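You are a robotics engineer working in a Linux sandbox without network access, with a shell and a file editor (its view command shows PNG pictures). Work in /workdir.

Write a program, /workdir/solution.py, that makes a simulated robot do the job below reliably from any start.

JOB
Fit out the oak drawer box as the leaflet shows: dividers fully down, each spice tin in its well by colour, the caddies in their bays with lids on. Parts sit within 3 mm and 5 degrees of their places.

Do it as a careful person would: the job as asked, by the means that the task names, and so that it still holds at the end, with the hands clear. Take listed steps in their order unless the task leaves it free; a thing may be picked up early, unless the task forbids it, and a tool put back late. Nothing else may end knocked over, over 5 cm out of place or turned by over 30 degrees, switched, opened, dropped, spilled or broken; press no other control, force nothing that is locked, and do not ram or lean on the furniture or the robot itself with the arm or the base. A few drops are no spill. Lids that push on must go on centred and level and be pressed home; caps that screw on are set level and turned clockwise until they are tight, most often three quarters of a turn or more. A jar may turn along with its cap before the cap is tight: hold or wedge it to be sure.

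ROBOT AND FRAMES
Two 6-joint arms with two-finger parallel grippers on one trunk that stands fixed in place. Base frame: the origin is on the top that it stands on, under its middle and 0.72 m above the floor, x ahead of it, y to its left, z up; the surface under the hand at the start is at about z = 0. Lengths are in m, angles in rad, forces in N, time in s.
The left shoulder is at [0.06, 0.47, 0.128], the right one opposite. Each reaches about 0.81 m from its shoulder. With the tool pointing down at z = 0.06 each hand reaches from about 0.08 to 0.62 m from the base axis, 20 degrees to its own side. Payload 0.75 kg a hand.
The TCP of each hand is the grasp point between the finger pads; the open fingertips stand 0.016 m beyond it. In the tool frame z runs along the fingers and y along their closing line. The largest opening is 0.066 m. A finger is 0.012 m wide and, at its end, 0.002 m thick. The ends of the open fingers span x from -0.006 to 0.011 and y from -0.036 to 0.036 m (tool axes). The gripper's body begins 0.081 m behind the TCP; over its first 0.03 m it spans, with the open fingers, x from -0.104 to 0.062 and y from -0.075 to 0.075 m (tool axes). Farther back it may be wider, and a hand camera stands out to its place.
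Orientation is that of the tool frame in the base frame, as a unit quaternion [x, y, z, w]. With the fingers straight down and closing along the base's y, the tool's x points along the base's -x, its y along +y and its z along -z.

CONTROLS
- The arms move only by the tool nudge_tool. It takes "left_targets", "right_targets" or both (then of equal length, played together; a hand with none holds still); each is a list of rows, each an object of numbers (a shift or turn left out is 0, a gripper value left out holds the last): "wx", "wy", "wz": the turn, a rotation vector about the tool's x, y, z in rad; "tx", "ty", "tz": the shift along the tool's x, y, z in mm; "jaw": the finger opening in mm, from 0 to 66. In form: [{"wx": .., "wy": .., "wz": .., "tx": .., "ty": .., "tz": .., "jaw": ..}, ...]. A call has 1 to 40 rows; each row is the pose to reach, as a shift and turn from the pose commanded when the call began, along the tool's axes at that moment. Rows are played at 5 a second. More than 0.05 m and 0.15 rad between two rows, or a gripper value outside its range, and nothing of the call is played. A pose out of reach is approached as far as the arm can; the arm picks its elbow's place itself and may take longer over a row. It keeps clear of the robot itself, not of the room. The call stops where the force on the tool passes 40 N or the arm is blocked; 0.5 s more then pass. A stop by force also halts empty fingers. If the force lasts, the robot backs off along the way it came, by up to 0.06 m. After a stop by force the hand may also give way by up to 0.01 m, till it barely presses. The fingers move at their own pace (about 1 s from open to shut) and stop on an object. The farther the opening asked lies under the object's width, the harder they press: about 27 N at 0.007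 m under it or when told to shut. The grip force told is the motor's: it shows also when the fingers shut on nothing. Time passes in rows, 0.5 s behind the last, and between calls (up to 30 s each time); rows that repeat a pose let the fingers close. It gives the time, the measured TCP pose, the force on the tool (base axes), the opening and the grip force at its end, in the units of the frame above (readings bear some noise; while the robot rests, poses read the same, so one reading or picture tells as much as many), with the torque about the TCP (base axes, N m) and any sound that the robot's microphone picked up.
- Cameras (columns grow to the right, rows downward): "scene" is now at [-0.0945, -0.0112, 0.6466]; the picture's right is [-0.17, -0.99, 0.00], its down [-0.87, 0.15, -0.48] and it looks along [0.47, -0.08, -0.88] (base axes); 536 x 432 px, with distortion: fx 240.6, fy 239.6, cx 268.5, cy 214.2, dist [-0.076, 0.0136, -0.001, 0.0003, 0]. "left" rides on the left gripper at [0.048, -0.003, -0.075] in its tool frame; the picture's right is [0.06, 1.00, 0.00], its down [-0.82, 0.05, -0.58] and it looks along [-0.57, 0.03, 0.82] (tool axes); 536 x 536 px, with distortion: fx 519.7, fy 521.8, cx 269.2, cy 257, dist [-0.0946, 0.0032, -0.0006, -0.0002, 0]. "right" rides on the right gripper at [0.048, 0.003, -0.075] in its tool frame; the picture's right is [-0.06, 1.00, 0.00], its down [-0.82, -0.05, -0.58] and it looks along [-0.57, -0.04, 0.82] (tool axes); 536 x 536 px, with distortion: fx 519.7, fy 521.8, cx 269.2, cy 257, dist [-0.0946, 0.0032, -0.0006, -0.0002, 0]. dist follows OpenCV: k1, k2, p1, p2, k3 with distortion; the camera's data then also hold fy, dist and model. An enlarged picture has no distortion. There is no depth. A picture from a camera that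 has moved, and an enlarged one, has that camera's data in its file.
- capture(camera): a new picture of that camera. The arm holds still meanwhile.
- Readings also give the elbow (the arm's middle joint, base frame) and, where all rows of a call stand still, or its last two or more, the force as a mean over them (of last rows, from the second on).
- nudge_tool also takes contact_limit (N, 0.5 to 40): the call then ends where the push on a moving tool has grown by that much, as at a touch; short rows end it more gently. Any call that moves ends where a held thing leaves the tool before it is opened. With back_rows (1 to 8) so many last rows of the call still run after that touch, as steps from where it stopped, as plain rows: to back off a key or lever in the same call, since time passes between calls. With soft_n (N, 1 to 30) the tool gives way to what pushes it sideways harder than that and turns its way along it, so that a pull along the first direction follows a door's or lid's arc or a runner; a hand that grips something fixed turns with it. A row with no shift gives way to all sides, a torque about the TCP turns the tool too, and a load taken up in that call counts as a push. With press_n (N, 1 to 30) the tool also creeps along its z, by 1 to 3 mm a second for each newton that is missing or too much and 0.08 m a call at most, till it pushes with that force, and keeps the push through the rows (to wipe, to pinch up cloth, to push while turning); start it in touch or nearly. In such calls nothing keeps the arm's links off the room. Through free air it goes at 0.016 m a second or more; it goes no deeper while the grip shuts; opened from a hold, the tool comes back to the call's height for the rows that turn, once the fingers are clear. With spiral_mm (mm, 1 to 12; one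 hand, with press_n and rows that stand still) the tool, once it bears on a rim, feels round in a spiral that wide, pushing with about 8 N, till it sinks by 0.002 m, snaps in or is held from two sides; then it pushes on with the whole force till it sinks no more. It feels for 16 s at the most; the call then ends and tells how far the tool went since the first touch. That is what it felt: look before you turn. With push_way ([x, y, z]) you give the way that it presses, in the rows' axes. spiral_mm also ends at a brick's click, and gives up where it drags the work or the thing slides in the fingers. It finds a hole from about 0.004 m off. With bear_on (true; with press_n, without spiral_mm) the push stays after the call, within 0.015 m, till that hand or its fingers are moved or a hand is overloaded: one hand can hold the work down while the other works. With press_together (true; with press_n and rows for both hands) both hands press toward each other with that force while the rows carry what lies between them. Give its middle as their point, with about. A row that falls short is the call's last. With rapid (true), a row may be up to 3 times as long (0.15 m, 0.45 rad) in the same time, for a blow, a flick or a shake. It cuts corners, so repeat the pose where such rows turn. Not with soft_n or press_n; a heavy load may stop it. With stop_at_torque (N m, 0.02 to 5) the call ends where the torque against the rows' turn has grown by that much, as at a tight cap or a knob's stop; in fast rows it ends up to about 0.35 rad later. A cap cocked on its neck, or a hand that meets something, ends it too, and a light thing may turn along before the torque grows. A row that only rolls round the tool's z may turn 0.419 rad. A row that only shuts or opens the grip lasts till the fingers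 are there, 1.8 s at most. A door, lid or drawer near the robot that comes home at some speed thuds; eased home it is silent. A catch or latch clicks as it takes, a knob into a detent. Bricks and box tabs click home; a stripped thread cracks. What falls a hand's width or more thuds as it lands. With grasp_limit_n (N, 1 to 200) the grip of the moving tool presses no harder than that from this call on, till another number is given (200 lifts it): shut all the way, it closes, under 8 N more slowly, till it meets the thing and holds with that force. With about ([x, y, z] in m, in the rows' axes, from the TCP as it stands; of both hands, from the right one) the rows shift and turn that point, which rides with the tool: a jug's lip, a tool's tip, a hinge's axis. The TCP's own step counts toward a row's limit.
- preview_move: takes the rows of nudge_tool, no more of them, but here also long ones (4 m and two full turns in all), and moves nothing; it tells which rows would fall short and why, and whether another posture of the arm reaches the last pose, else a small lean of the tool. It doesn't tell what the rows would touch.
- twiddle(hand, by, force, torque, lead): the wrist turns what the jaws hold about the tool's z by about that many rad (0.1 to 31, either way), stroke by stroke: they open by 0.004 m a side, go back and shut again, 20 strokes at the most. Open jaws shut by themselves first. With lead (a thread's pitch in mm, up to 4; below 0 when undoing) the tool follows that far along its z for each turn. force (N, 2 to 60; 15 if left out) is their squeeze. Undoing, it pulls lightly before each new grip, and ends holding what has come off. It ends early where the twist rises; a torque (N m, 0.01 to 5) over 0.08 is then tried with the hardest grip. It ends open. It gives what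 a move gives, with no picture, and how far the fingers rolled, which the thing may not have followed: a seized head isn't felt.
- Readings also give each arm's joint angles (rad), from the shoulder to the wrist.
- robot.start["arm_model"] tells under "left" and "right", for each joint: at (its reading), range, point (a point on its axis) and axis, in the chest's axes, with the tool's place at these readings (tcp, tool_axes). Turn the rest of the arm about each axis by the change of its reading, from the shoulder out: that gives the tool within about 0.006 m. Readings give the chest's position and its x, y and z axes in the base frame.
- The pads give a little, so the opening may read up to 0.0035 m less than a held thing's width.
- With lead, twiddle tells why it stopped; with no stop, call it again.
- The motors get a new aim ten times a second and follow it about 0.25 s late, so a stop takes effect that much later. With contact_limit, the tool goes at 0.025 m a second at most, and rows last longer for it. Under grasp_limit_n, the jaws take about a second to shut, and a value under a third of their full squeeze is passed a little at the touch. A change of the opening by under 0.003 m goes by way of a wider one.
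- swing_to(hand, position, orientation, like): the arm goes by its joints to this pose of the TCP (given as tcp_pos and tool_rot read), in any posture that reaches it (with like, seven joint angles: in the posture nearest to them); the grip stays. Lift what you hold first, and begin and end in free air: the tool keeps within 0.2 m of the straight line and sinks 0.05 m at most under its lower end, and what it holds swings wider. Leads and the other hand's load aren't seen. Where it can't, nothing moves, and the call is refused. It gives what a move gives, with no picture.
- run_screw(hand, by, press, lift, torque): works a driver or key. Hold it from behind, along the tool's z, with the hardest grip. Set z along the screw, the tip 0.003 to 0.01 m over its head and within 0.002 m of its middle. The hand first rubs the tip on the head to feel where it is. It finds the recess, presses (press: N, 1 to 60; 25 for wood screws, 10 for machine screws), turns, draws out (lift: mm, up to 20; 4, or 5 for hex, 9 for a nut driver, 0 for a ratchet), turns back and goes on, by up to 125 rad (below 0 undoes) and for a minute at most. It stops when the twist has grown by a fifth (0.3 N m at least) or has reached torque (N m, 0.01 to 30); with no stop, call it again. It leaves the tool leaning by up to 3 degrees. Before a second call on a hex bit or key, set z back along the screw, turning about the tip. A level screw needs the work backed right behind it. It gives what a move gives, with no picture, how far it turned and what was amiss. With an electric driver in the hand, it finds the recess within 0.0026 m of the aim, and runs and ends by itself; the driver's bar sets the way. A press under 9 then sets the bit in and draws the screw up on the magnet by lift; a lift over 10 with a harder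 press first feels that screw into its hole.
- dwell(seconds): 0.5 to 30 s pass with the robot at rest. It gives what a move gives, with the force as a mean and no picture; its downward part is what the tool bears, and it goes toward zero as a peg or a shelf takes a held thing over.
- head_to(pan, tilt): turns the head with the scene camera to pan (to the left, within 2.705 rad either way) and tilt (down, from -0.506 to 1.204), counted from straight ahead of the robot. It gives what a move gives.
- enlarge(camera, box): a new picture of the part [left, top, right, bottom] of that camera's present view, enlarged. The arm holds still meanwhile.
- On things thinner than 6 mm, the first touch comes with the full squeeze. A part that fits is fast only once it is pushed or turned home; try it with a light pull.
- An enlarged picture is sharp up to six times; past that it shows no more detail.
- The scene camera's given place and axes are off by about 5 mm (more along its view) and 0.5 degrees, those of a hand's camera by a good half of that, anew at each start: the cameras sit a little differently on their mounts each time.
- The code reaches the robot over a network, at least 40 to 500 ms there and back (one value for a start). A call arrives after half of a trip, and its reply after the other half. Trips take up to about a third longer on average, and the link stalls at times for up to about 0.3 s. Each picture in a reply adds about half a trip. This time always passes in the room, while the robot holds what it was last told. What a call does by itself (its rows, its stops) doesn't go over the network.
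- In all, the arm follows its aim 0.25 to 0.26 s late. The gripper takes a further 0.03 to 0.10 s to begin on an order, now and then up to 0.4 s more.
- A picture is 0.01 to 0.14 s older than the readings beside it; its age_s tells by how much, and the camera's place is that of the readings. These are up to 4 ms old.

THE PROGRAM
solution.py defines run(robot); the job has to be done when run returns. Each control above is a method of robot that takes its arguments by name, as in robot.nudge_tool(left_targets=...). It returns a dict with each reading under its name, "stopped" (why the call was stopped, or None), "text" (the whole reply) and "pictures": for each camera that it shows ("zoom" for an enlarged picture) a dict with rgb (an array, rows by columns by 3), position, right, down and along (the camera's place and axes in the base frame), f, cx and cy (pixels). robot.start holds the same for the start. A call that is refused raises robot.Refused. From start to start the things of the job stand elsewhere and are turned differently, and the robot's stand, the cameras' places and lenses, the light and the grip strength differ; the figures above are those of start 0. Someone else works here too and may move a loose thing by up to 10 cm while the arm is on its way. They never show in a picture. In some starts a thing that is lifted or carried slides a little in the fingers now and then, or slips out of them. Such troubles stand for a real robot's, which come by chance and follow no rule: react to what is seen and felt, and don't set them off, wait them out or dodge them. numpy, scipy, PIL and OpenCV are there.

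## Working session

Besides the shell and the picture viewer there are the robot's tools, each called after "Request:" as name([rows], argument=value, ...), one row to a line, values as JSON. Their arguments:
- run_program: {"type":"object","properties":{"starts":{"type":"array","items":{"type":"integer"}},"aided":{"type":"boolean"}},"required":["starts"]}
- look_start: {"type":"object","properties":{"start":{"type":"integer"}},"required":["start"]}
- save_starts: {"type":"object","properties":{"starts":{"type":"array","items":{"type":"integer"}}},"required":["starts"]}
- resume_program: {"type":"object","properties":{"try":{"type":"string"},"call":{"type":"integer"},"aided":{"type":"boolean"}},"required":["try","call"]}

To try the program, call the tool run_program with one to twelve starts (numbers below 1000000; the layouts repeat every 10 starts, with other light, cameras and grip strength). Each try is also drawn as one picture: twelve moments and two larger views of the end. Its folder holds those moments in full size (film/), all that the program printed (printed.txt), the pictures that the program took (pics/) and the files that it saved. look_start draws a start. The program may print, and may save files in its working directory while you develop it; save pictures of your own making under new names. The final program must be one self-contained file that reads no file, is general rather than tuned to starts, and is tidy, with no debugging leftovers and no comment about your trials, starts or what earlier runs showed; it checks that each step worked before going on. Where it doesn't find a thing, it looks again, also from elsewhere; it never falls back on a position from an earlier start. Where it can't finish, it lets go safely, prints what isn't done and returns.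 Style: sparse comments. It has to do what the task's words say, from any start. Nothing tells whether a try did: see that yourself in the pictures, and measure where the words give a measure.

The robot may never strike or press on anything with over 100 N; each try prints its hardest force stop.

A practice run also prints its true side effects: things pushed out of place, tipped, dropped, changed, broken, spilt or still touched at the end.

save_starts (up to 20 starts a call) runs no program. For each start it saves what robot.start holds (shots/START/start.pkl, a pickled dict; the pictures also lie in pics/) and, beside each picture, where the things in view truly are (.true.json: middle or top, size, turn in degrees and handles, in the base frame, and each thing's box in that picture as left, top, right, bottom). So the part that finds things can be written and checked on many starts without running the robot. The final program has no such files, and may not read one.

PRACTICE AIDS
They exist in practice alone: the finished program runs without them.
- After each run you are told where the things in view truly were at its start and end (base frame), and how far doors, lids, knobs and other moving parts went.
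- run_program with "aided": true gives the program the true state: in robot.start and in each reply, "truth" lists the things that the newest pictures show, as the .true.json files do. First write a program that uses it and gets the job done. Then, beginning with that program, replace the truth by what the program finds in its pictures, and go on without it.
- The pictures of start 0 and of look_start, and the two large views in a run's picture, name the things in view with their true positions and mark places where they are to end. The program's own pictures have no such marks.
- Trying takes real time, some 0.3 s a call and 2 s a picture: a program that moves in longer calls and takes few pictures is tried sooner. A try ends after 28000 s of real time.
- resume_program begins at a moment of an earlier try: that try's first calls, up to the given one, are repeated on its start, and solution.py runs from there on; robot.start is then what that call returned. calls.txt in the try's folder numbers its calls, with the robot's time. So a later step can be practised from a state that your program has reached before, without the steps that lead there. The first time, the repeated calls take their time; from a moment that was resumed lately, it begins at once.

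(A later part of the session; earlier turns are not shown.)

View /workdir/tmp/a.png

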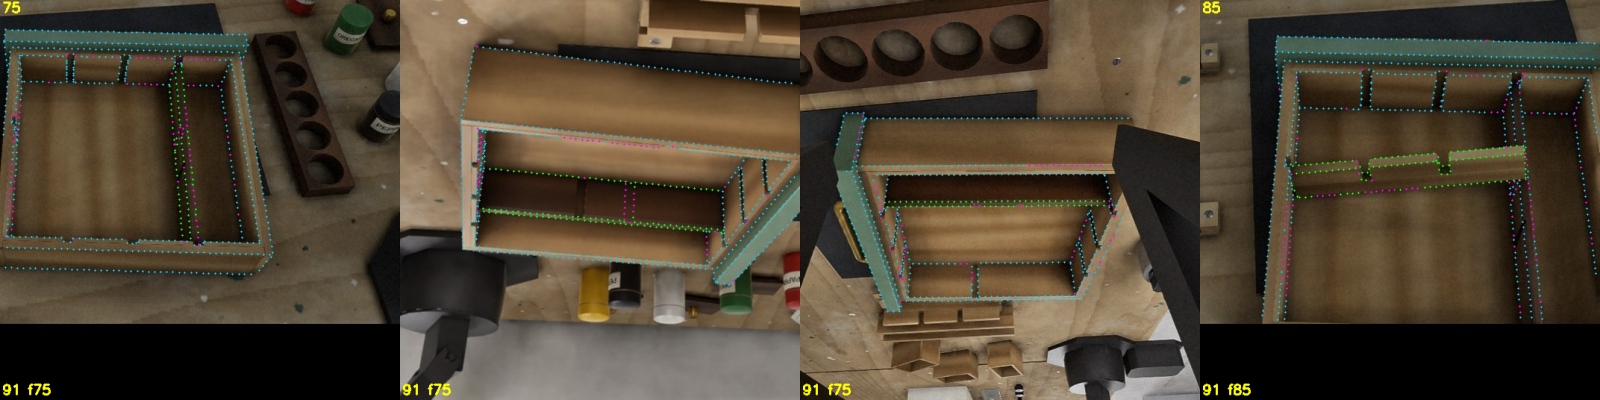

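```bash
cd /workdir && ls && wc -l src/*.py && cat build.sh && cat src/c_parts.py
```

```text
build.sh
crop.py
dev.py
drops.py
edit.py
hooks.py
inject.py
lg.sh
mont.py
p2.sh
pics
pre.py
pv.py
runs
shots
sm.sh
solution.py
src
start0
tmp
   143 src/a_geom.py
   363 src/b_vision.py
   149 src/c_parts.py
   173 src/d_find.py
   197 src/e_arm.py
   448 src/f_world.py
   401 src/g_plan.py
   507 src/h_job.py
  2381 total
#!/bin/sh
cd /workdir; cat src/*.py $@ > solution.py; python -m pyflakes solution.py 2>/dev/null | grep -v "redefinition\|unused" ; python -c "import ast;ast.parse(open('solution.py').read())"; wc -l solution.py


# ---------------------------------------------------------------- the kit (origin under the middle, long axis y)

GROOVES, SLOT_Y, FLOOR, RIM, WELL_PITCH = (-66.5, 0.0, 66.5), 23.5, 8, 62, 46


def box_shape():
    """The green front is at +y."""
    s = Shape().block((-141, 141), (-130, 130), (0, FLOOR)).block((-148, 148), (130, 148), (0, 74), True)
    s.block((-141, -133), (-130, 130), (0, RIM)).block((129, 141), (-130, 130), (0, RIM))
    s.block((-141, 141), (-130, -122), (0, RIM)).block((-141, 141), (122, 130), (0, RIM))
    s.path((-141, 130, 0), (-141, -130, 0), (141, -130, 0), (141, 130, 0))
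    s.frame((-141, 141), (-130, 130), RIM).posts((-141, 141), (-130, 130), (0, RIM))
    s.posts((-129, 129), (-118, 118), (FLOOR, RIM))
    for z in (FLOOR, RIM):
        s.path((129, -118, z), (129, 118, z))

    def grooved_wall(at, half, grooves):
        cuts = [-half, *grooves, half]
        for a, b in zip(cuts, cuts[1:]):
            i, j = a in grooves, b in grooves
            s.block(*zip(at(a + 4.3 * i, 0, 0), at(b - 4.3 * j, 5, RIM)))
            s.path(at(a + 5.6 * i, 0, RIM), at(b - 5.6 * j, 0, RIM))
            s.path(at(a + 4.3 * i, 0, FLOOR), at(b - 4.3 * j, 0, FLOOR))
        for g in grooves:
            s.path(at(g - 5.6, 0, RIM), at(g - 5.6, 4, RIM), at(g + 5.6, 4, RIM), at(g + 5.6, 0, RIM))
            for side in (-4.3, 4.3):
                for depth in (0, 4):
                    s.path(at(g + side, depth, FLOOR), at(g + side, depth, RIM - 4))

    grooved_wall(lambda a, depth, z: (a, 118 + depth, z), 129, GROOVES)
    grooved_wall(lambda a, depth, z: (a, -118 - depth, z), 129, GROOVES)
    grooved_wall(lambda a, depth, z: (-129 - depth, a, z), 118, (SLOT_Y,))
    return s


def dark_shape():
    a, b = SLOT_Y - 4.4, SLOT_Y + 4.4
    s = Shape().block((-1, 4), (-121.5, 121.5), (0, 40))
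    s.block((-4, 4), (-121.5, a), (0, 40)).block((-4, 4), (b, 121.5), (0, 40))
    outline = [(-4, -121.5), (-4, a), (-1, a), (-1, b), (-4, b), (-4, 121.5), (4, 121.5), (4, -121.5), (-4, -121.5)]
    for z in (0, 40):
        s.path(*[(x, y, z) for x, y in outline])
    return s.posts((-4, 4), (-121.5, 121.5), (0, 40)).posts((-4,), (a, b), (0, 40))


def board(s, outline):
    for x in (-4, 4):
        s.path(*[(x, y, z) for y, z in outline + outline[:1]])
    for y, z in outline:
        if z in (0, 40):
            s.path((-4, y, z), (4, y, z))
    return s


def twin_shape():
    s = Shape().block((-4, 4), (-99.25, 98.25), (0, 19.5))
    for y in ((-99.25, -37.65), (-28.85, 28.85), (37.65, 98.25)):
        s.block((-4, 4), y, (0, 40))
    notch = [(-5.5, 40), (-4.4, 37), (-4.4, 19.5), (4.4, 19.5), (4.4, 37), (5.5, 40)]
    slots = [(c + y, z) for c in (-33.25, 33.25) for y, z in notch]
    return board(s, [(-99.25, 0), (-99.25, 40)] + slots + [(98.25, 40), (98.25, 0)])


def cross_shape():
    a, b = SLOT_Y - 4.4, SLOT_Y + 4.4
    s = Shape().block((-4, 4), (-121.5, 121.5), (20.5, 40))
    s.block((-4, 4), (-121.5, a), (0, 40)).block((-4, 4), (b, 121.5), (0, 40))
    return board(s, [(-121.5, 0), (-121.5, 40), (121.5, 40), (121.5, 0), (b, 0), (b, 20.5), (a, 20.5), (a, 0)])


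def rack_shape():
    s = Shape().block((-28, 28), (-117, 117), (0, 22), True)
    for y in np.arange(-2, 3) * WELL_PITCH:
        s.hole(y, 20.7).ring(20.7, 22, y).ring(20.7, 0, y)
    return s


def caddy_shape():
    s = Shape().block((-28, 28), (-44, 44), (0, 5))
    for k in (-1, 1):
        s.block((23 * k, 28 * k), (-44, 44), (0, 54)).block((-28, 28), (39 * k, 44 * k), (0, 54))
    s.frame((-28, 28), (-44, 44), 0).frame((-28, 28), (-44, 44), 54).posts((-28, 28), (-44, 44), (0, 54))
    return s.frame((-23, 23), (-39, 39), 54)


def lid_shape():
    s = Shape().block((-28, 28), (-44, 44), (6, 10.4), True).block((-22, 22), (-38, 38), (0, 6))
    return s.rod(7, (10.4, 25)).ring(6.5, 25.7)


SHAPES = {
    "box": box_shape(), "dark": dark_shape(), "twin": twin_shape(), "cross": cross_shape(), "rack": rack_shape(),
    "tin": Shape().rod(20, (0, 60)).ring(20, 0).ring(20, 60), "caddy": caddy_shape(), "lid": lid_shape(),
    "stand": Shape().block((-80, 80), (-99, -79), (0, 18), True).block((-80, 80), (79, 99), (0, 18), True),
}
CLOSE_UP = {**SHAPES, "tin": Shape().ring(20, 47.3)}  # the seam of a tin's cap tells its top
HANDLE = Shape().block((-55, 55), (148, 182), (0, 50))
STAND_SLOTS = {"dark divider": 60, "twin divider": 20, "cross divider 1": -20, "cross divider 2": -60}
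TIN_COLOURS = ("black", "white", "green", "yellow", "red")

# Places in the box's frame, as the leaflet shows them.
BAYS = [shift(x * MM, 72.75 * MM, FLOOR * MM) for x in (-99.75, -33.25, 33.25)]
PLACES = {
    "dark": [shift(GROOVES[2] * MM, 0, FLOOR * MM)],
    "twin": [shift(-33.25 * MM, SLOT_Y * MM, FLOOR * MM) @ rz(-math.pi / 2)],
    "cross": [shift(x * MM, 0, FLOOR * MM) for x in GROOVES[:2]],
    "rack": [shift(99.75 * MM, 0, FLOOR * MM)],
    "tin": [shift(99.75 * MM, k * WELL_PITCH * MM, FLOOR * MM) for k in (2, 1, 0, -1, -2)],
    "caddy": BAYS,
}

# Log red/green, blue/green and brightness against the worktop: mean and spread.
COLOURS = {
    "oak": ((0.07, -0.12, -0.25), (0.10, 0.14, 0.60)), "brown": ((0.10, 0.04, -0.95), (0.09, 0.12, 0.40)),
    "black": ((-0.11, 0.20, -0.95), (0.09, 0.14, 0.40)), "white": ((-0.13, 0.19, 0.30), (0.09, 0.12, 0.35)),
    "green": ((-0.52, -0.18, -0.55), (0.20, 0.20, 0.50)), "yellow": ((0.07, -0.82, -0.12), (0.15, 0.28, 0.50)),
    "red": ((0.68, 0.14, -0.60), (0.28, 0.20, 0.50)),
}


# ---------------------------------------------------------------- the robot's solids

TIP = 16.2 * MM


def finger_shape(k):
    tip = [(-1.5, 0, 16.2), (8.5, 0, 16.2), (8.5, 1.5 * k, 16.2), (-1.5, 1.5 * k, 16.2)]
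    waist = [(-20, 5.1 * k, -35), (18.3, 5.1 * k, -35), (18.3, 25.3 * k, -35), (-20, 25.3 * k, -35)]
    root = [(x, y * k, z) for x, z in ((-24, -48), (30, -46), (-18, -75), (18, -75)) for y in (7, 27)]
    s = Shape().wedge(tip + waist).wedge(waist + root).path(*tip[:2])
    for a, b in zip(tip, waist):
        s.path(a, b)
    return s


FINGERS = {k: finger_shape(k) for k in (-1, 1)}
PALM = (Shape().block((-20, 20), (-75, 75), (-98, -74)).block((-30, 30), (-40, 40), (-100, -81))
        .block((-36, 20), (-22, 22), (-140, -95)).block((-22, 22), (-25, 25), (-218, -140))
        .block((-111, -63), (-21, 21), (-134, -95)).block((-70, -30), (-10, 10), (-138, -112)))
LENS = Shape().block((42, 63), (-11, 11), (-92, -72)).block((20, 50), (-4, 4), (-92, -82))
FOREARM = Shape().block((-20, 20), (-25, 25), (-25, 315)).block((-22, 38), (-27, 27), (120, 235))
UPPER_ARM = Shape().block((-45, 22), (-40, 40), (-30, 325))
ARM_BASE = Shape().rod(105, (0, 12)).rod(72, (0, 85)).rod(58, (0, 150))
KEEP_OUT = Shape().rod(113, (0, 86))  # the arm does not go this near its own base
POLE = Shape().rod(48, (0, 25)).rod(24, (0, 600))
HAND_CAMERA = {"left": pose(np.array([47.39, -2.86, -74.13]) * MM, rot([-0.4901, -0.4620, 1.4592])),
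               "right": pose(np.array([47.65, 2.98, -74.99]) * MM, rot([-0.4687, -0.4981, 1.5744]))}
```

```bash
cd /workdir && cat src/f_world.py
```

```text
# ---------------------------------------------------------------- what is where

SNUG = -0.15 * MM
MAT = 2 * MM


def level(move, swivel, rise=0.0, tilt=0.0):
    return np.diag([move, move, rise, tilt, tilt, swivel]) ** 2


def pivoted(deviations, offset, axes):
    """Covariance of a pose that shifts along the axes and turns about a pivot, from which it lies at the offset."""
    x, y, z = offset
    A = np.kron(np.eye(2), axes)
    A[:3, 3:] = [[0, z, -y], [-z, 0, x], [y, -x, 0]] @ axes
    return A @ np.diag(np.square(deviations)) @ A.T


def tumbled(thing, scale=1.0):
    """Covariance of the pose of a thing that need not stand level."""
    T = thing.local
    deviations = np.array([3 * MM, 4 * MM, 3 * MM, 0.04, 0.15, 0.05]) * scale
    return pivoted(deviations, T[:3, 3] - corners(thing.shape, T).mean(0), T[:3, :3])


def standing(_):
    return level(3 * MM, 0.07, 0.5 * MM)


def resting(shape, R):
    """The pose of a shape that is turned by R and lies on the worktop, centred on the origin."""
    P = corners(shape, R)
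    return shift(*-P.mean(0)[:2], -P[:, 2].min()) @ R


def grounded(shape, T):
    """T, or the pose next to it in which the shape lies flat on the worktop."""
    axis = T[:3, np.abs(T[2, :3]).argmax()]
    lean = np.cross(axis * np.sign(axis[2]), (0, 0, 1))
    middle = corners(shape, T).mean(0)
    flat = shift(*middle[:2]) @ resting(shape, pose(R=rot(lean) @ T[:3, :3]))
    return flat if np.linalg.norm(lean) < 0.12 and middle[2] - corners(shape, flat).mean(0)[2] < 5 * MM else T


def about_middle(shape, R):
    middle = pose(corners(shape, np.eye(4)).mean(0))
    return middle @ R @ inv(middle)


def flips(kind):
    """The turns that hardly change a part's outline."""
    half = [turn(axis, math.pi) for axis in (1, 0, 2)]
    turns = {"caddy": [ry(a * DEG) for a in (90, 180, 270)], "tin": half[:1], "lid": [], "rack": []}.get(kind, half)
    return [about_middle(SHAPES[kind], R) for R in [np.eye(4)] + turns]


def core(shape):
    """Points well inside a solid."""
    lo, hi = corners(shape, np.eye(4))[[0, -1]]
    P = np.random.default_rng(0).uniform(lo, hi, (8000, 3))
    return P[shape.distance(P) < -2 * MM][:400]


class Thing:
    """Its pose is kept relative to what carries it: nothing, the box or a hand."""

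    def __init__(self, name, kind, colour):
        self.name, self.kind, self.colour, self.shape = name, kind, colour, SHAPES[kind]
        self.parent = self.local = self.grasp = None
        self.origin = self.host = self.seat = None
        self.spread = level(0.7 * MM, 0.01, 0.3 * MM)
        self.done, self.stops, self.troubles, self.failures = False, 0, 0, 0
        self.missed = []
        self.last_seen = None  # while it is lost: its last pose and a scene picture from before
        self.ways = []  # after a fall: each of its flips with the evidence for it

    def at(self, poses=()):
        T = poses[self.name] if self.name in poses else self.local
        return T if self.parent is None else self.parent.at(poses) @ T

    def place(self):
        """Where it belongs: at its seat in the box, the rack or a caddy."""
        return self.host.at() @ self.seat

    def put(self, T, parent=None):
        self.parent, self.local = parent, T if parent is None else inv(parent.at()) @ T


class World:
    def __init__(self, robot):
        self.robot = robot
        self.arms = [Arm(robot, side) for side in SHOULDER]
        self.box, self.stand = Thing("box", "box", "oak"), Thing("stand", "stand", "oak")
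        self.dividers = [Thing(name, name.split()[0], "brown" if "dark" in name else "oak") for name in STAND_SLOTS]
        self.rack = Thing("rack", "rack", "brown")
        self.tins = [Thing(colour + " tin", "tin", colour) for colour in TIN_COLOURS]
        self.caddies = [Thing(f"caddy {i}", "caddy", "oak") for i in (1, 2, 3)]
        self.lids = [Thing(f"lid {i}", "lid", "brown") for i in (1, 2, 3)]
        self.parts = self.dividers + [self.rack] + self.tins + self.caddies + self.lids
        self.fixtures = [(POLE, np.eye(4))] + [(ARM_BASE, shift(*p[:2])) for p in SHOULDER.values()]
        self.head = self.head_fix = self.tint = self.before = None
        self.refuted = []

    def things(self):
        known = [t for t in [self.box, self.stand] + self.parts if t.local is not None]
        return [t for t in known if t.parent is not self.box or self.box in known]

    def held(self, arm):
        return next((t for t in self.parts if t.parent is arm), None)

    def other(self, arm):
        return self.arms[1 - self.arms.index(arm)]

    def snapshot(self):
        picture = Picture(self.robot.capture(camera="scene")["pictures"]["scene"])
        picture.cam = self.head_fix @ picture.cam
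        return picture

    def zoom(self, points):
        """An enlarged scene picture that shows the points."""
        picture = enlarged(self.robot, "scene", self.head, apply(inv(self.head.cam), points))
        picture.cam = self.head_fix @ picture.cam
        self.tint = picture.tint = picture.tint if self.tint is None else self.tint
        return picture

    def layout(self, picture):
        """Lays out everything that the picture may show."""
        carrier, rest = picture.carrier, {arm.name: arm.at() for arm in self.arms}
        back = inv(rest[carrier.name] @ carrier.camera if carrier else picture.cam)
        near = []
        for thing in self.things():
            uv = picture.project(apply(back, corners(thing.shape, thing.at(rest), 0.02)))
            if (uv.max(0) > 0).all() and (uv.min(0) < (picture.width, picture.height)).all():
                near.append(thing)

        def lay_out(poses):
            poses = {**rest, **poses}
            back = inv(poses[carrier.name] @ carrier.camera if carrier else poses.get("head", picture.cam))
            out = [(t.name if t.name in poses or t is self.box or t.done else None, t.shape, back @ t.at(poses), SNUG)
                   for t in near]
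            for arm in self.arms:
                for i, (shape, T) in enumerate(arm.solids(poses)[:2 if arm is carrier else 6]):
                    out.append((None, shape, back @ T, MM if i < 2 else 3 * MM))
            return out + [(None, shape, back @ T, 0.0) for shape, T in self.fixtures[1:]]

        return picture, lay_out

    def fit(self, views, spreads, effort=1):
        """Fits the poses of the things and arms that have a spread; changes nothing yet."""
        unknowns = {x.name: Unknown(x.at() if x in self.arms else x.local, s) for x, s in spreads.items()}
        fit = Fit(unknowns, [self.layout(view) for view in views])
        if not (unknowns and fit.solve(effort)):
            return None
        for i, view in enumerate(views if len(views) > 1 else ()):
            arm, (count, share) = view.carrier, fit.support("box", i)
            if arm in spreads and not self.held(arm) and count > 100 and share < 0.75:
                alone = self.fit([view], {arm: spreads[arm] + level(3 * MM, 0.012, 3 * MM, 0.012)}, 6)
                if alone and alone.support("box")[1] > share + 0.12:
                    unknowns[arm.name].T = alone.poses[arm.name]
                    fit.solve(effort)
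        return fit

    def accept(self, fit):
        for thing in self.things():
            thing.local = fit.poses.get(thing.name, thing.local)
        for arm in self.arms:
            if arm.name in fit.poses:
                arm.learn(fit.poses[arm.name], fit.cov[arm.name])

    def neighbours(self, thing, T):
        loose = [t for t in self.parts if t.parent is None and t.local is not None and t is not thing]
        return sorted(loose, key=lambda t: apart(t.at(), T)[0])[:3]

    def surroundings(self, thing, T, views):
        """Spreads of what else has to be fitted to place a thing near T from these views."""
        return {**{v.carrier: v.carrier.spread() for v in views if v.carrier},
                **{t: t.spread for t in self.neighbours(thing, T)}}

    def best_pose(self, thing, views, seeds, spread, effort=1):
        """Moves the thing to the best fit that begins at any of the seeds; tells its quality."""
        best = 0.0, seeds[len(seeds) // 2]
        for thing.local in seeds:
            fit = self.fit(views, {thing: spread(thing)}, effort)
            if fit:
                count = fit.support(thing.name)[0]
                quality = (fit.quality(thing.name) * count + 20) / (count + 100)
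                best = max(best, (quality, fit.poses[thing.name]), key=lambda x: x[0])
        thing.local = best[1]
        return best[0]

    def overview(self):
        self.tint = None
        return [Overhead(self.zoom([(x, y, z) for x in (-0.03, 0.66) for y in ys for z in (0, 0.07)]))
                for ys in ((-0.3, 0.3), (0.14, 0.68), (-0.78, -0.18))]

    def guesses(self, maps, group, colour, step, count, change=None):
        """Likely poses where the picture has changed, or else beside the known things."""
        taken = [corners(t.shape, t.at(), 0.008) for t in self.things()]
        yaws = np.arange(0, 180, step) * DEG
        found, best = [], []
        for m in maps:
            found += m.candidates(group, colour, yaws, count, 0.6 + change.at(m.plane(0.02)) if change else m.outside(taken))
        for _, T in sorted(found, key=lambda x: -x[0]):
            if all(apart(T, B)[0] > 0.012 or apart(T, B)[1] > 0.3 for B, _ in best):
                best.append((T, best_map(maps, T).picture))
        return best[:count]

    def rate(self, thing, T, picture, spread=standing):
        """Fits a thing near the guess T and tells how well edges and colour bear that out."""
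        thing.put(T)
        fit = self.fit([picture], {thing: spread(thing)})
        thing.local = None
        if fit is None:
            return 0.0, T
        T = fit.poses[thing.name]
        tone = colour_match(picture, thing.shape, T, thing.colour)
        in_view = min(1.0, fit.support(thing.name)[0] / (0.025 * picture.focal[0]))
        return fit.quality(thing.name) * in_view * min(1.0, tone / 0.35) * self.trust(thing, T), T

    def trust(self, thing, T):
        """Less than 1 where a closer look has failed, or far from where the thing was lost."""
        far = thing.last_seen is not None and math.dist(T[:2, 3], thing.last_seen[0][:2, 3]) > 0.22 and thing.kind != "tin"
        return 0.7 ** far * 0.9 ** sum(kind == thing.kind and apart(T, B)[0] < 5 * MM for kind, B in self.refuted)

    def find_box(self, maps):
        box, rated, before = self.box, [], self.box.local
        box.local = None
        for T, picture in self.guesses(maps[:1], [(box.shape, shift(z=MAT))], "oak", 2.5, 3):
            turns = [T @ rz(k * math.pi / 2) @ shift(z=MAT) for k in range(4)]
            front = [(x * MM, 139 * MM, 74 * MM) for x in range(-140, 141, 10)]
            greens = [sample(picture.log, picture.project(apply(inv(picture.cam) @ B, front))) for B in turns]
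            T = turns[int(np.argmax([(g[:, 1] - g[:, 0]).mean() for g in greens]))]
            box.put(T)
            fit = self.fit([picture], {box: level(10 * MM, 0.04, 6 * MM, 0.01)}, 3)
            if fit:
                rated.append((fit.support(box.name)[1], fit.poses[box.name]))
        T = max(rated, key=lambda x: x[0], default=(0, box.local))[1]
        box.put(shift(*T[:2, 3], MAT) @ rz(yaw_of(T)))
        picture = self.zoom(corners(box.shape, box.local, 0.01))
        fit = Fit({"head": Unknown(picture.cam, level(0, 0, 8 * MM, 0.01)), "box": Unknown(box.local, level(6 * MM, 0.01))},
                  [self.layout(picture)])
        if not fit.solve(4) or fit.support("box")[1] < 0.5:
            box.local = before
            raise Trouble("the drawer box was not found")
        self.accept(fit)
        self.correct_head(fit.poses["head"] @ inv(picture.cam), maps)

    def correct_head(self, change, maps):
        self.head_fix = change @ self.head_fix
        for picture in [self.head] + [m.picture for m in maps]:
            picture.cam = change @ picture.cam
        maps[:] = [Overhead(m.picture) for m in maps]

    def find_stand(self, maps):
        slots = {t: shift(STAND_SLOTS[t.name] * MM, 0, 6 * MM) for t in self.dividers}
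        slots[self.stand] = np.eye(4)
        rated = []
        for guess, picture in self.guesses(maps[:1], [(t.shape, slots[t]) for t in self.dividers], "oak", 3, 6):
            back = inv(picture.cam)
            fit = Fit({"all": Unknown(guess, level(6 * MM, 0.03))},
                      [(picture, lambda p: [("all", t.shape, back @ p["all"] @ T, SNUG) for t, T in slots.items()])])
            if fit.solve(1):
                for T in (fit.poses["all"], fit.poses["all"] @ rz(math.pi)):
                    tones = [colour_match(picture, t.shape, T @ slots[t], t.colour) for t in self.dividers]
                    rated.append((fit.support()[1] + 0.5 * min(tones), T))
        score, T = max(rated, key=lambda x: x[0], default=(0, None))
        if score < 0.55:
            raise Trouble("the dividers were not found")
        for thing, slot in slots.items():
            thing.put(T @ slot)

    def find_loose(self, maps, things):
        """Finds like things that stand upright on the worktop."""
        first = things[0]
        step = {"tin": 180, "rack": 4}.get(first.kind, 7.5)
        guesses = self.guesses(maps, [(first.shape, np.eye(4))], first.colour, step, 4 * len(things) + (step < 180) * 6)
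        rated = sorted((self.rate(first, T, picture) for T, picture in guesses), key=lambda x: -x[0])
        missing = list(things)
        for score, T in rated:
            if missing and all(t.local is None or apart(T, t.local)[0] > 0.05 for t in things):
                if not maps[0].picture.carrier:
                    score, T = self.rate(first, T, self.zoom(corners(first.shape, T, 0.025)))
                if score > 0.42:
                    missing.pop().put(T)

    def find_missing(self, maps):
        for things in [[t] for t in self.tins] + [[self.rack], self.caddies, self.lids]:
            missing = [t for t in things if t.local is None]
            if missing:
                self.find_loose(maps, missing)
        for arm in self.arms:
            outermost = max(t.at()[1, 3] * arm.outward for t in self.things())
            arm.side_limit = max(arm.side_limit, outermost + 0.08)

    def survey(self):
        self.robot.head_to(pan=-0.08, tilt=1.02)
        self.head_fix = np.eye(4)
        self.head = self.before = self.snapshot()
        maps = self.overview()
        self.find_box(maps)
        self.find_stand(maps)
        self.find_missing(maps)

    def glance(self, thing, picture):
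        """Whether a picture shows the thing where it is thought to be."""
        fit = self.fit([picture], {thing: level(1.5 * MM, 0.02)}, 0)
        if fit is None or fit.support(thing.name)[0] < 10:
            return True
        return fit.quality(thing.name) > 0.35 and colour_match(picture, thing.shape, thing.at(), thing.colour) > 0.25

    def views(self, area):
        """Pictures of an area from the scene camera and from each hand that faces it."""
        facing = [arm for arm in self.arms
                  if arm.wide.inside(arm.wide.project(apply(inv(arm.at() @ arm.camera), area.mean(0))))]
        return [self.zoom(area)] + [arm.picture(area) for arm in facing]

    def overlap(self, thing, T):
        """The share of a thing at T that would be inside others."""
        P = apply(T, core(thing.shape))
        solids = [(t.shape, t.at()) for t in self.things() if t is not thing] + self.fixtures
        return np.any([shape.distance(apply(inv(S), P)) < 0 for shape, S in solids], 0).mean()

    def landed(self, thing, T):
        """The lowest pose with room for the thing on the scene camera's line of sight to T."""
        sight = self.head.cam[:3, 3] - corners(thing.shape, T).mean(0)
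        poses = (pose(sight / sight[2] * z * MM) @ T for z in range(0, 76, 3))
        return next((B for B in poses if self.overlap(thing, B) < 0.015), T)

    def explain_away(self, picture):
        """Lets the edges of the known things count for little."""
        solids = [item[1:] for item in self.layout(picture)[1]({})]
        for shape, T, _ in solids:
            for u, v in visible_edges(picture, shape, T, solids, 2)[1] if shape in SHAPES.values() else ():
                cv2.circle(picture.weight, (round(u), round(v)), 2, 0.35, -1)
        return picture

    def evidence(self, thing, picture, poses):
        """How strongly the picture's edges speak for a fitted pose."""
        items = self.layout(picture)[1](poses)
        for T in (T for name, _, T, _ in items if name == thing.name):
            _, uv, tangent, _ = visible_edges(picture, CLOSE_UP[thing.kind], T, [item[1:] for item in items], 2)
            if len(uv):
                _, miss, plain = edge_table(picture, uv, tangent, 4)
                return (plain[:, 5] / (1 + (miss[:, 5] / 1.8) ** 2) - 0.3).sum()
        return 0.0

    def tell_way_up(self, thing, views):
        """Weighs a fallen thing's flips against each other and takes the likeliest."""
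        T, fitted = thing.local, []
        for way in thing.ways:
            thing.local = T @ way[0]
            fit = self.fit(views, {thing: tumbled(thing, 0.4), **self.surroundings(thing, thing.at(), views)}, 2)
            fitted.append(fit.poses[thing.name] if fit else thing.local)
            way[1] += sum(self.evidence(thing, view, fit.poses) for view in views if fit)
        best = int(np.argmax([votes for _, votes in thing.ways]))
        thing.local = fitted[best]
        thing.put(grounded(thing.shape, thing.at()), thing.parent)
        thing.ways = [[inv(thing.ways[best][0]) @ F, votes] for F, votes in thing.ways[best:] + thing.ways[:best]]

    def fallen_guesses(self, thing, last, maps, change):
        shape = thing.shape
        maps = [Overhead(self.explain_away(m.picture)) for m in maps]
        rolls = {"tin": (0, 90), "caddy": (0, 45, 90, 270), "lid": (0,), "rack": (0,)}.get(thing.kind, range(0, 180, 30))
        seeds = [shift(z=min(0.0, z * MM - last[2, 3])) @ last for z in (21, 6, 32, 50, 62)]
        for R in [ry(a * DEG) for a in rolls] + [rx(90 * DEG), rx(-90 * DEG)] * (thing.kind == "caddy"):
            rest, step = resting(shape, R), 3 if thing in self.dividers + [self.rack] else 9
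            seeds += [self.landed(thing, T @ rest) for T, _ in self.guesses(maps, [(shape, rest)], thing.colour, step, 4, change)]
        rated = [self.rate(thing, T, best_map(maps, T).picture, tumbled) for T in seeds]
        rated = [(score + 0.2 * change.at(apply(T, core(shape))).mean(), T) for score, T in rated if self.overlap(thing, T) < 0.1]
        best = [T for _, T in sorted(rated, key=lambda x: -x[0])]
        return best[:1] + seeds[:1] + [thing.origin] * (thing.origin is not None) + best[1:8]

    def inspect(self, thing, seeds, change):
        """Looks closely at guesses that lie near each other; gives the best score and its pose."""
        thing.local = None
        views = self.views(corners(thing.shape, seeds[0], 0.05))
        fit = self.fit(views, self.surroundings(thing, seeds[0], views), 2)
        if fit and fit.support()[1] > 0.55:
            self.accept(fit)
        views = [self.explain_away(view) for view in views]

        def scored(seed):
            score = self.best_pose(thing, views, [seed @ F for F in flips(thing.kind)], tumbled, 3)
            T = thing.local
            score *= min(1.0, colour_match(views[0], thing.shape, T, thing.colour) / 0.2) * self.trust(thing, T)
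            back = any(B is not None and math.dist(*[corners(thing.shape, C).mean(0) for C in (B, T)]) < near
                       for B, near in ((thing.origin, 0.008), (thing.last_seen[0], 0.02)))
            score += 0.15 * max(back, change.at(apply(T, core(thing.shape))).mean()) - 0.03 * (np.abs(T[2, :3]).max() < 0.99)
            return score * (self.overlap(thing, T) < 0.1), T

        best = max(map(scored, seeds), key=lambda x: x[0])
        if best[0] < 0.6:
            seeds = any_way_up([Overhead(view) for view in views], thing.shape, best[1] if best[0] > 0.35 else seeds[0])
            best = max([best, *map(scored, seeds)], key=lambda x: x[0])
        return best

    def find_fallen(self, thing, maps):
        """Finds a thing that may lie any way up, also on others."""
        last, before = thing.last_seen
        change = Change(before, self.snapshot())
        groups = {}
        for T in self.fallen_guesses(thing, last, maps, change):
            middle = tuple(corners(thing.shape, T).mean(0))
            groups.setdefault(next((m for m in groups if math.dist(m, middle) < 0.045), middle), []).append(T)
        best = 0.42, None
        for seeds in list(groups.values())[:5]:
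            if best[0] < 0.66:
                best = max(best, self.inspect(thing, seeds, change), key=lambda x: x[0])
        thing.local = best[1]

    def refresh(self, lost=None):
        """Looks over the worktop and finds again whatever has moved, above all the lost thing."""
        if lost:
            self.forget(lost)
        maps = self.overview()
        fit = self.fit([self.zoom(corners(self.box.shape, self.box.local, 0.01))], {self.box: level(3 * MM, 0.02)}, 2)
        if fit and fit.quality("box") > 0.45:
            self.accept(fit)
        else:
            self.find_box(maps)
        for thing in self.things():
            loose = thing in self.parts and thing.parent is None and thing not in self.dividers
            if loose and not self.glance(thing, best_map(maps, thing.at()).picture):
                self.forget(thing)
        self.find_missing(maps)
        for thing in (t for t in self.parts if t.last_seen):
            if thing.local is None:
                self.find_fallen(thing, maps)
            if thing.local is not None:
                if thing is lost or thing.local[2, 2] < 0.95:
                    self.after_fall(thing, thing.last_seen[0])
                thing.last_seen = None

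    def forget(self, thing):
        thing.last_seen = thing.at(), self.before
        thing.parent = thing.local = None

    def after_fall(self, thing, last):
        """Settles which way up a thing has come to lie; the less it would have had to turn, the likelier."""
        if thing.kind == "tin":
            thing.local = thing.local @ rz(math.atan2(thing.local[2, 1], thing.local[2, 0]))
        axes = [1, 2] if thing in self.dividers else [2]
        thing.ways = [[F, 2.5 * np.sum(((thing.local @ F) * last)[:3, axes])] for F in flips(thing.kind)]
        self.tell_way_up(thing, self.views(corners(thing.shape, thing.local, 0.02)))
        if np.abs(apply(inv(self.box.at()), thing.local[:3, 3])[:2]).max() < 0.14:
            thing.put(thing.local, self.box)
```

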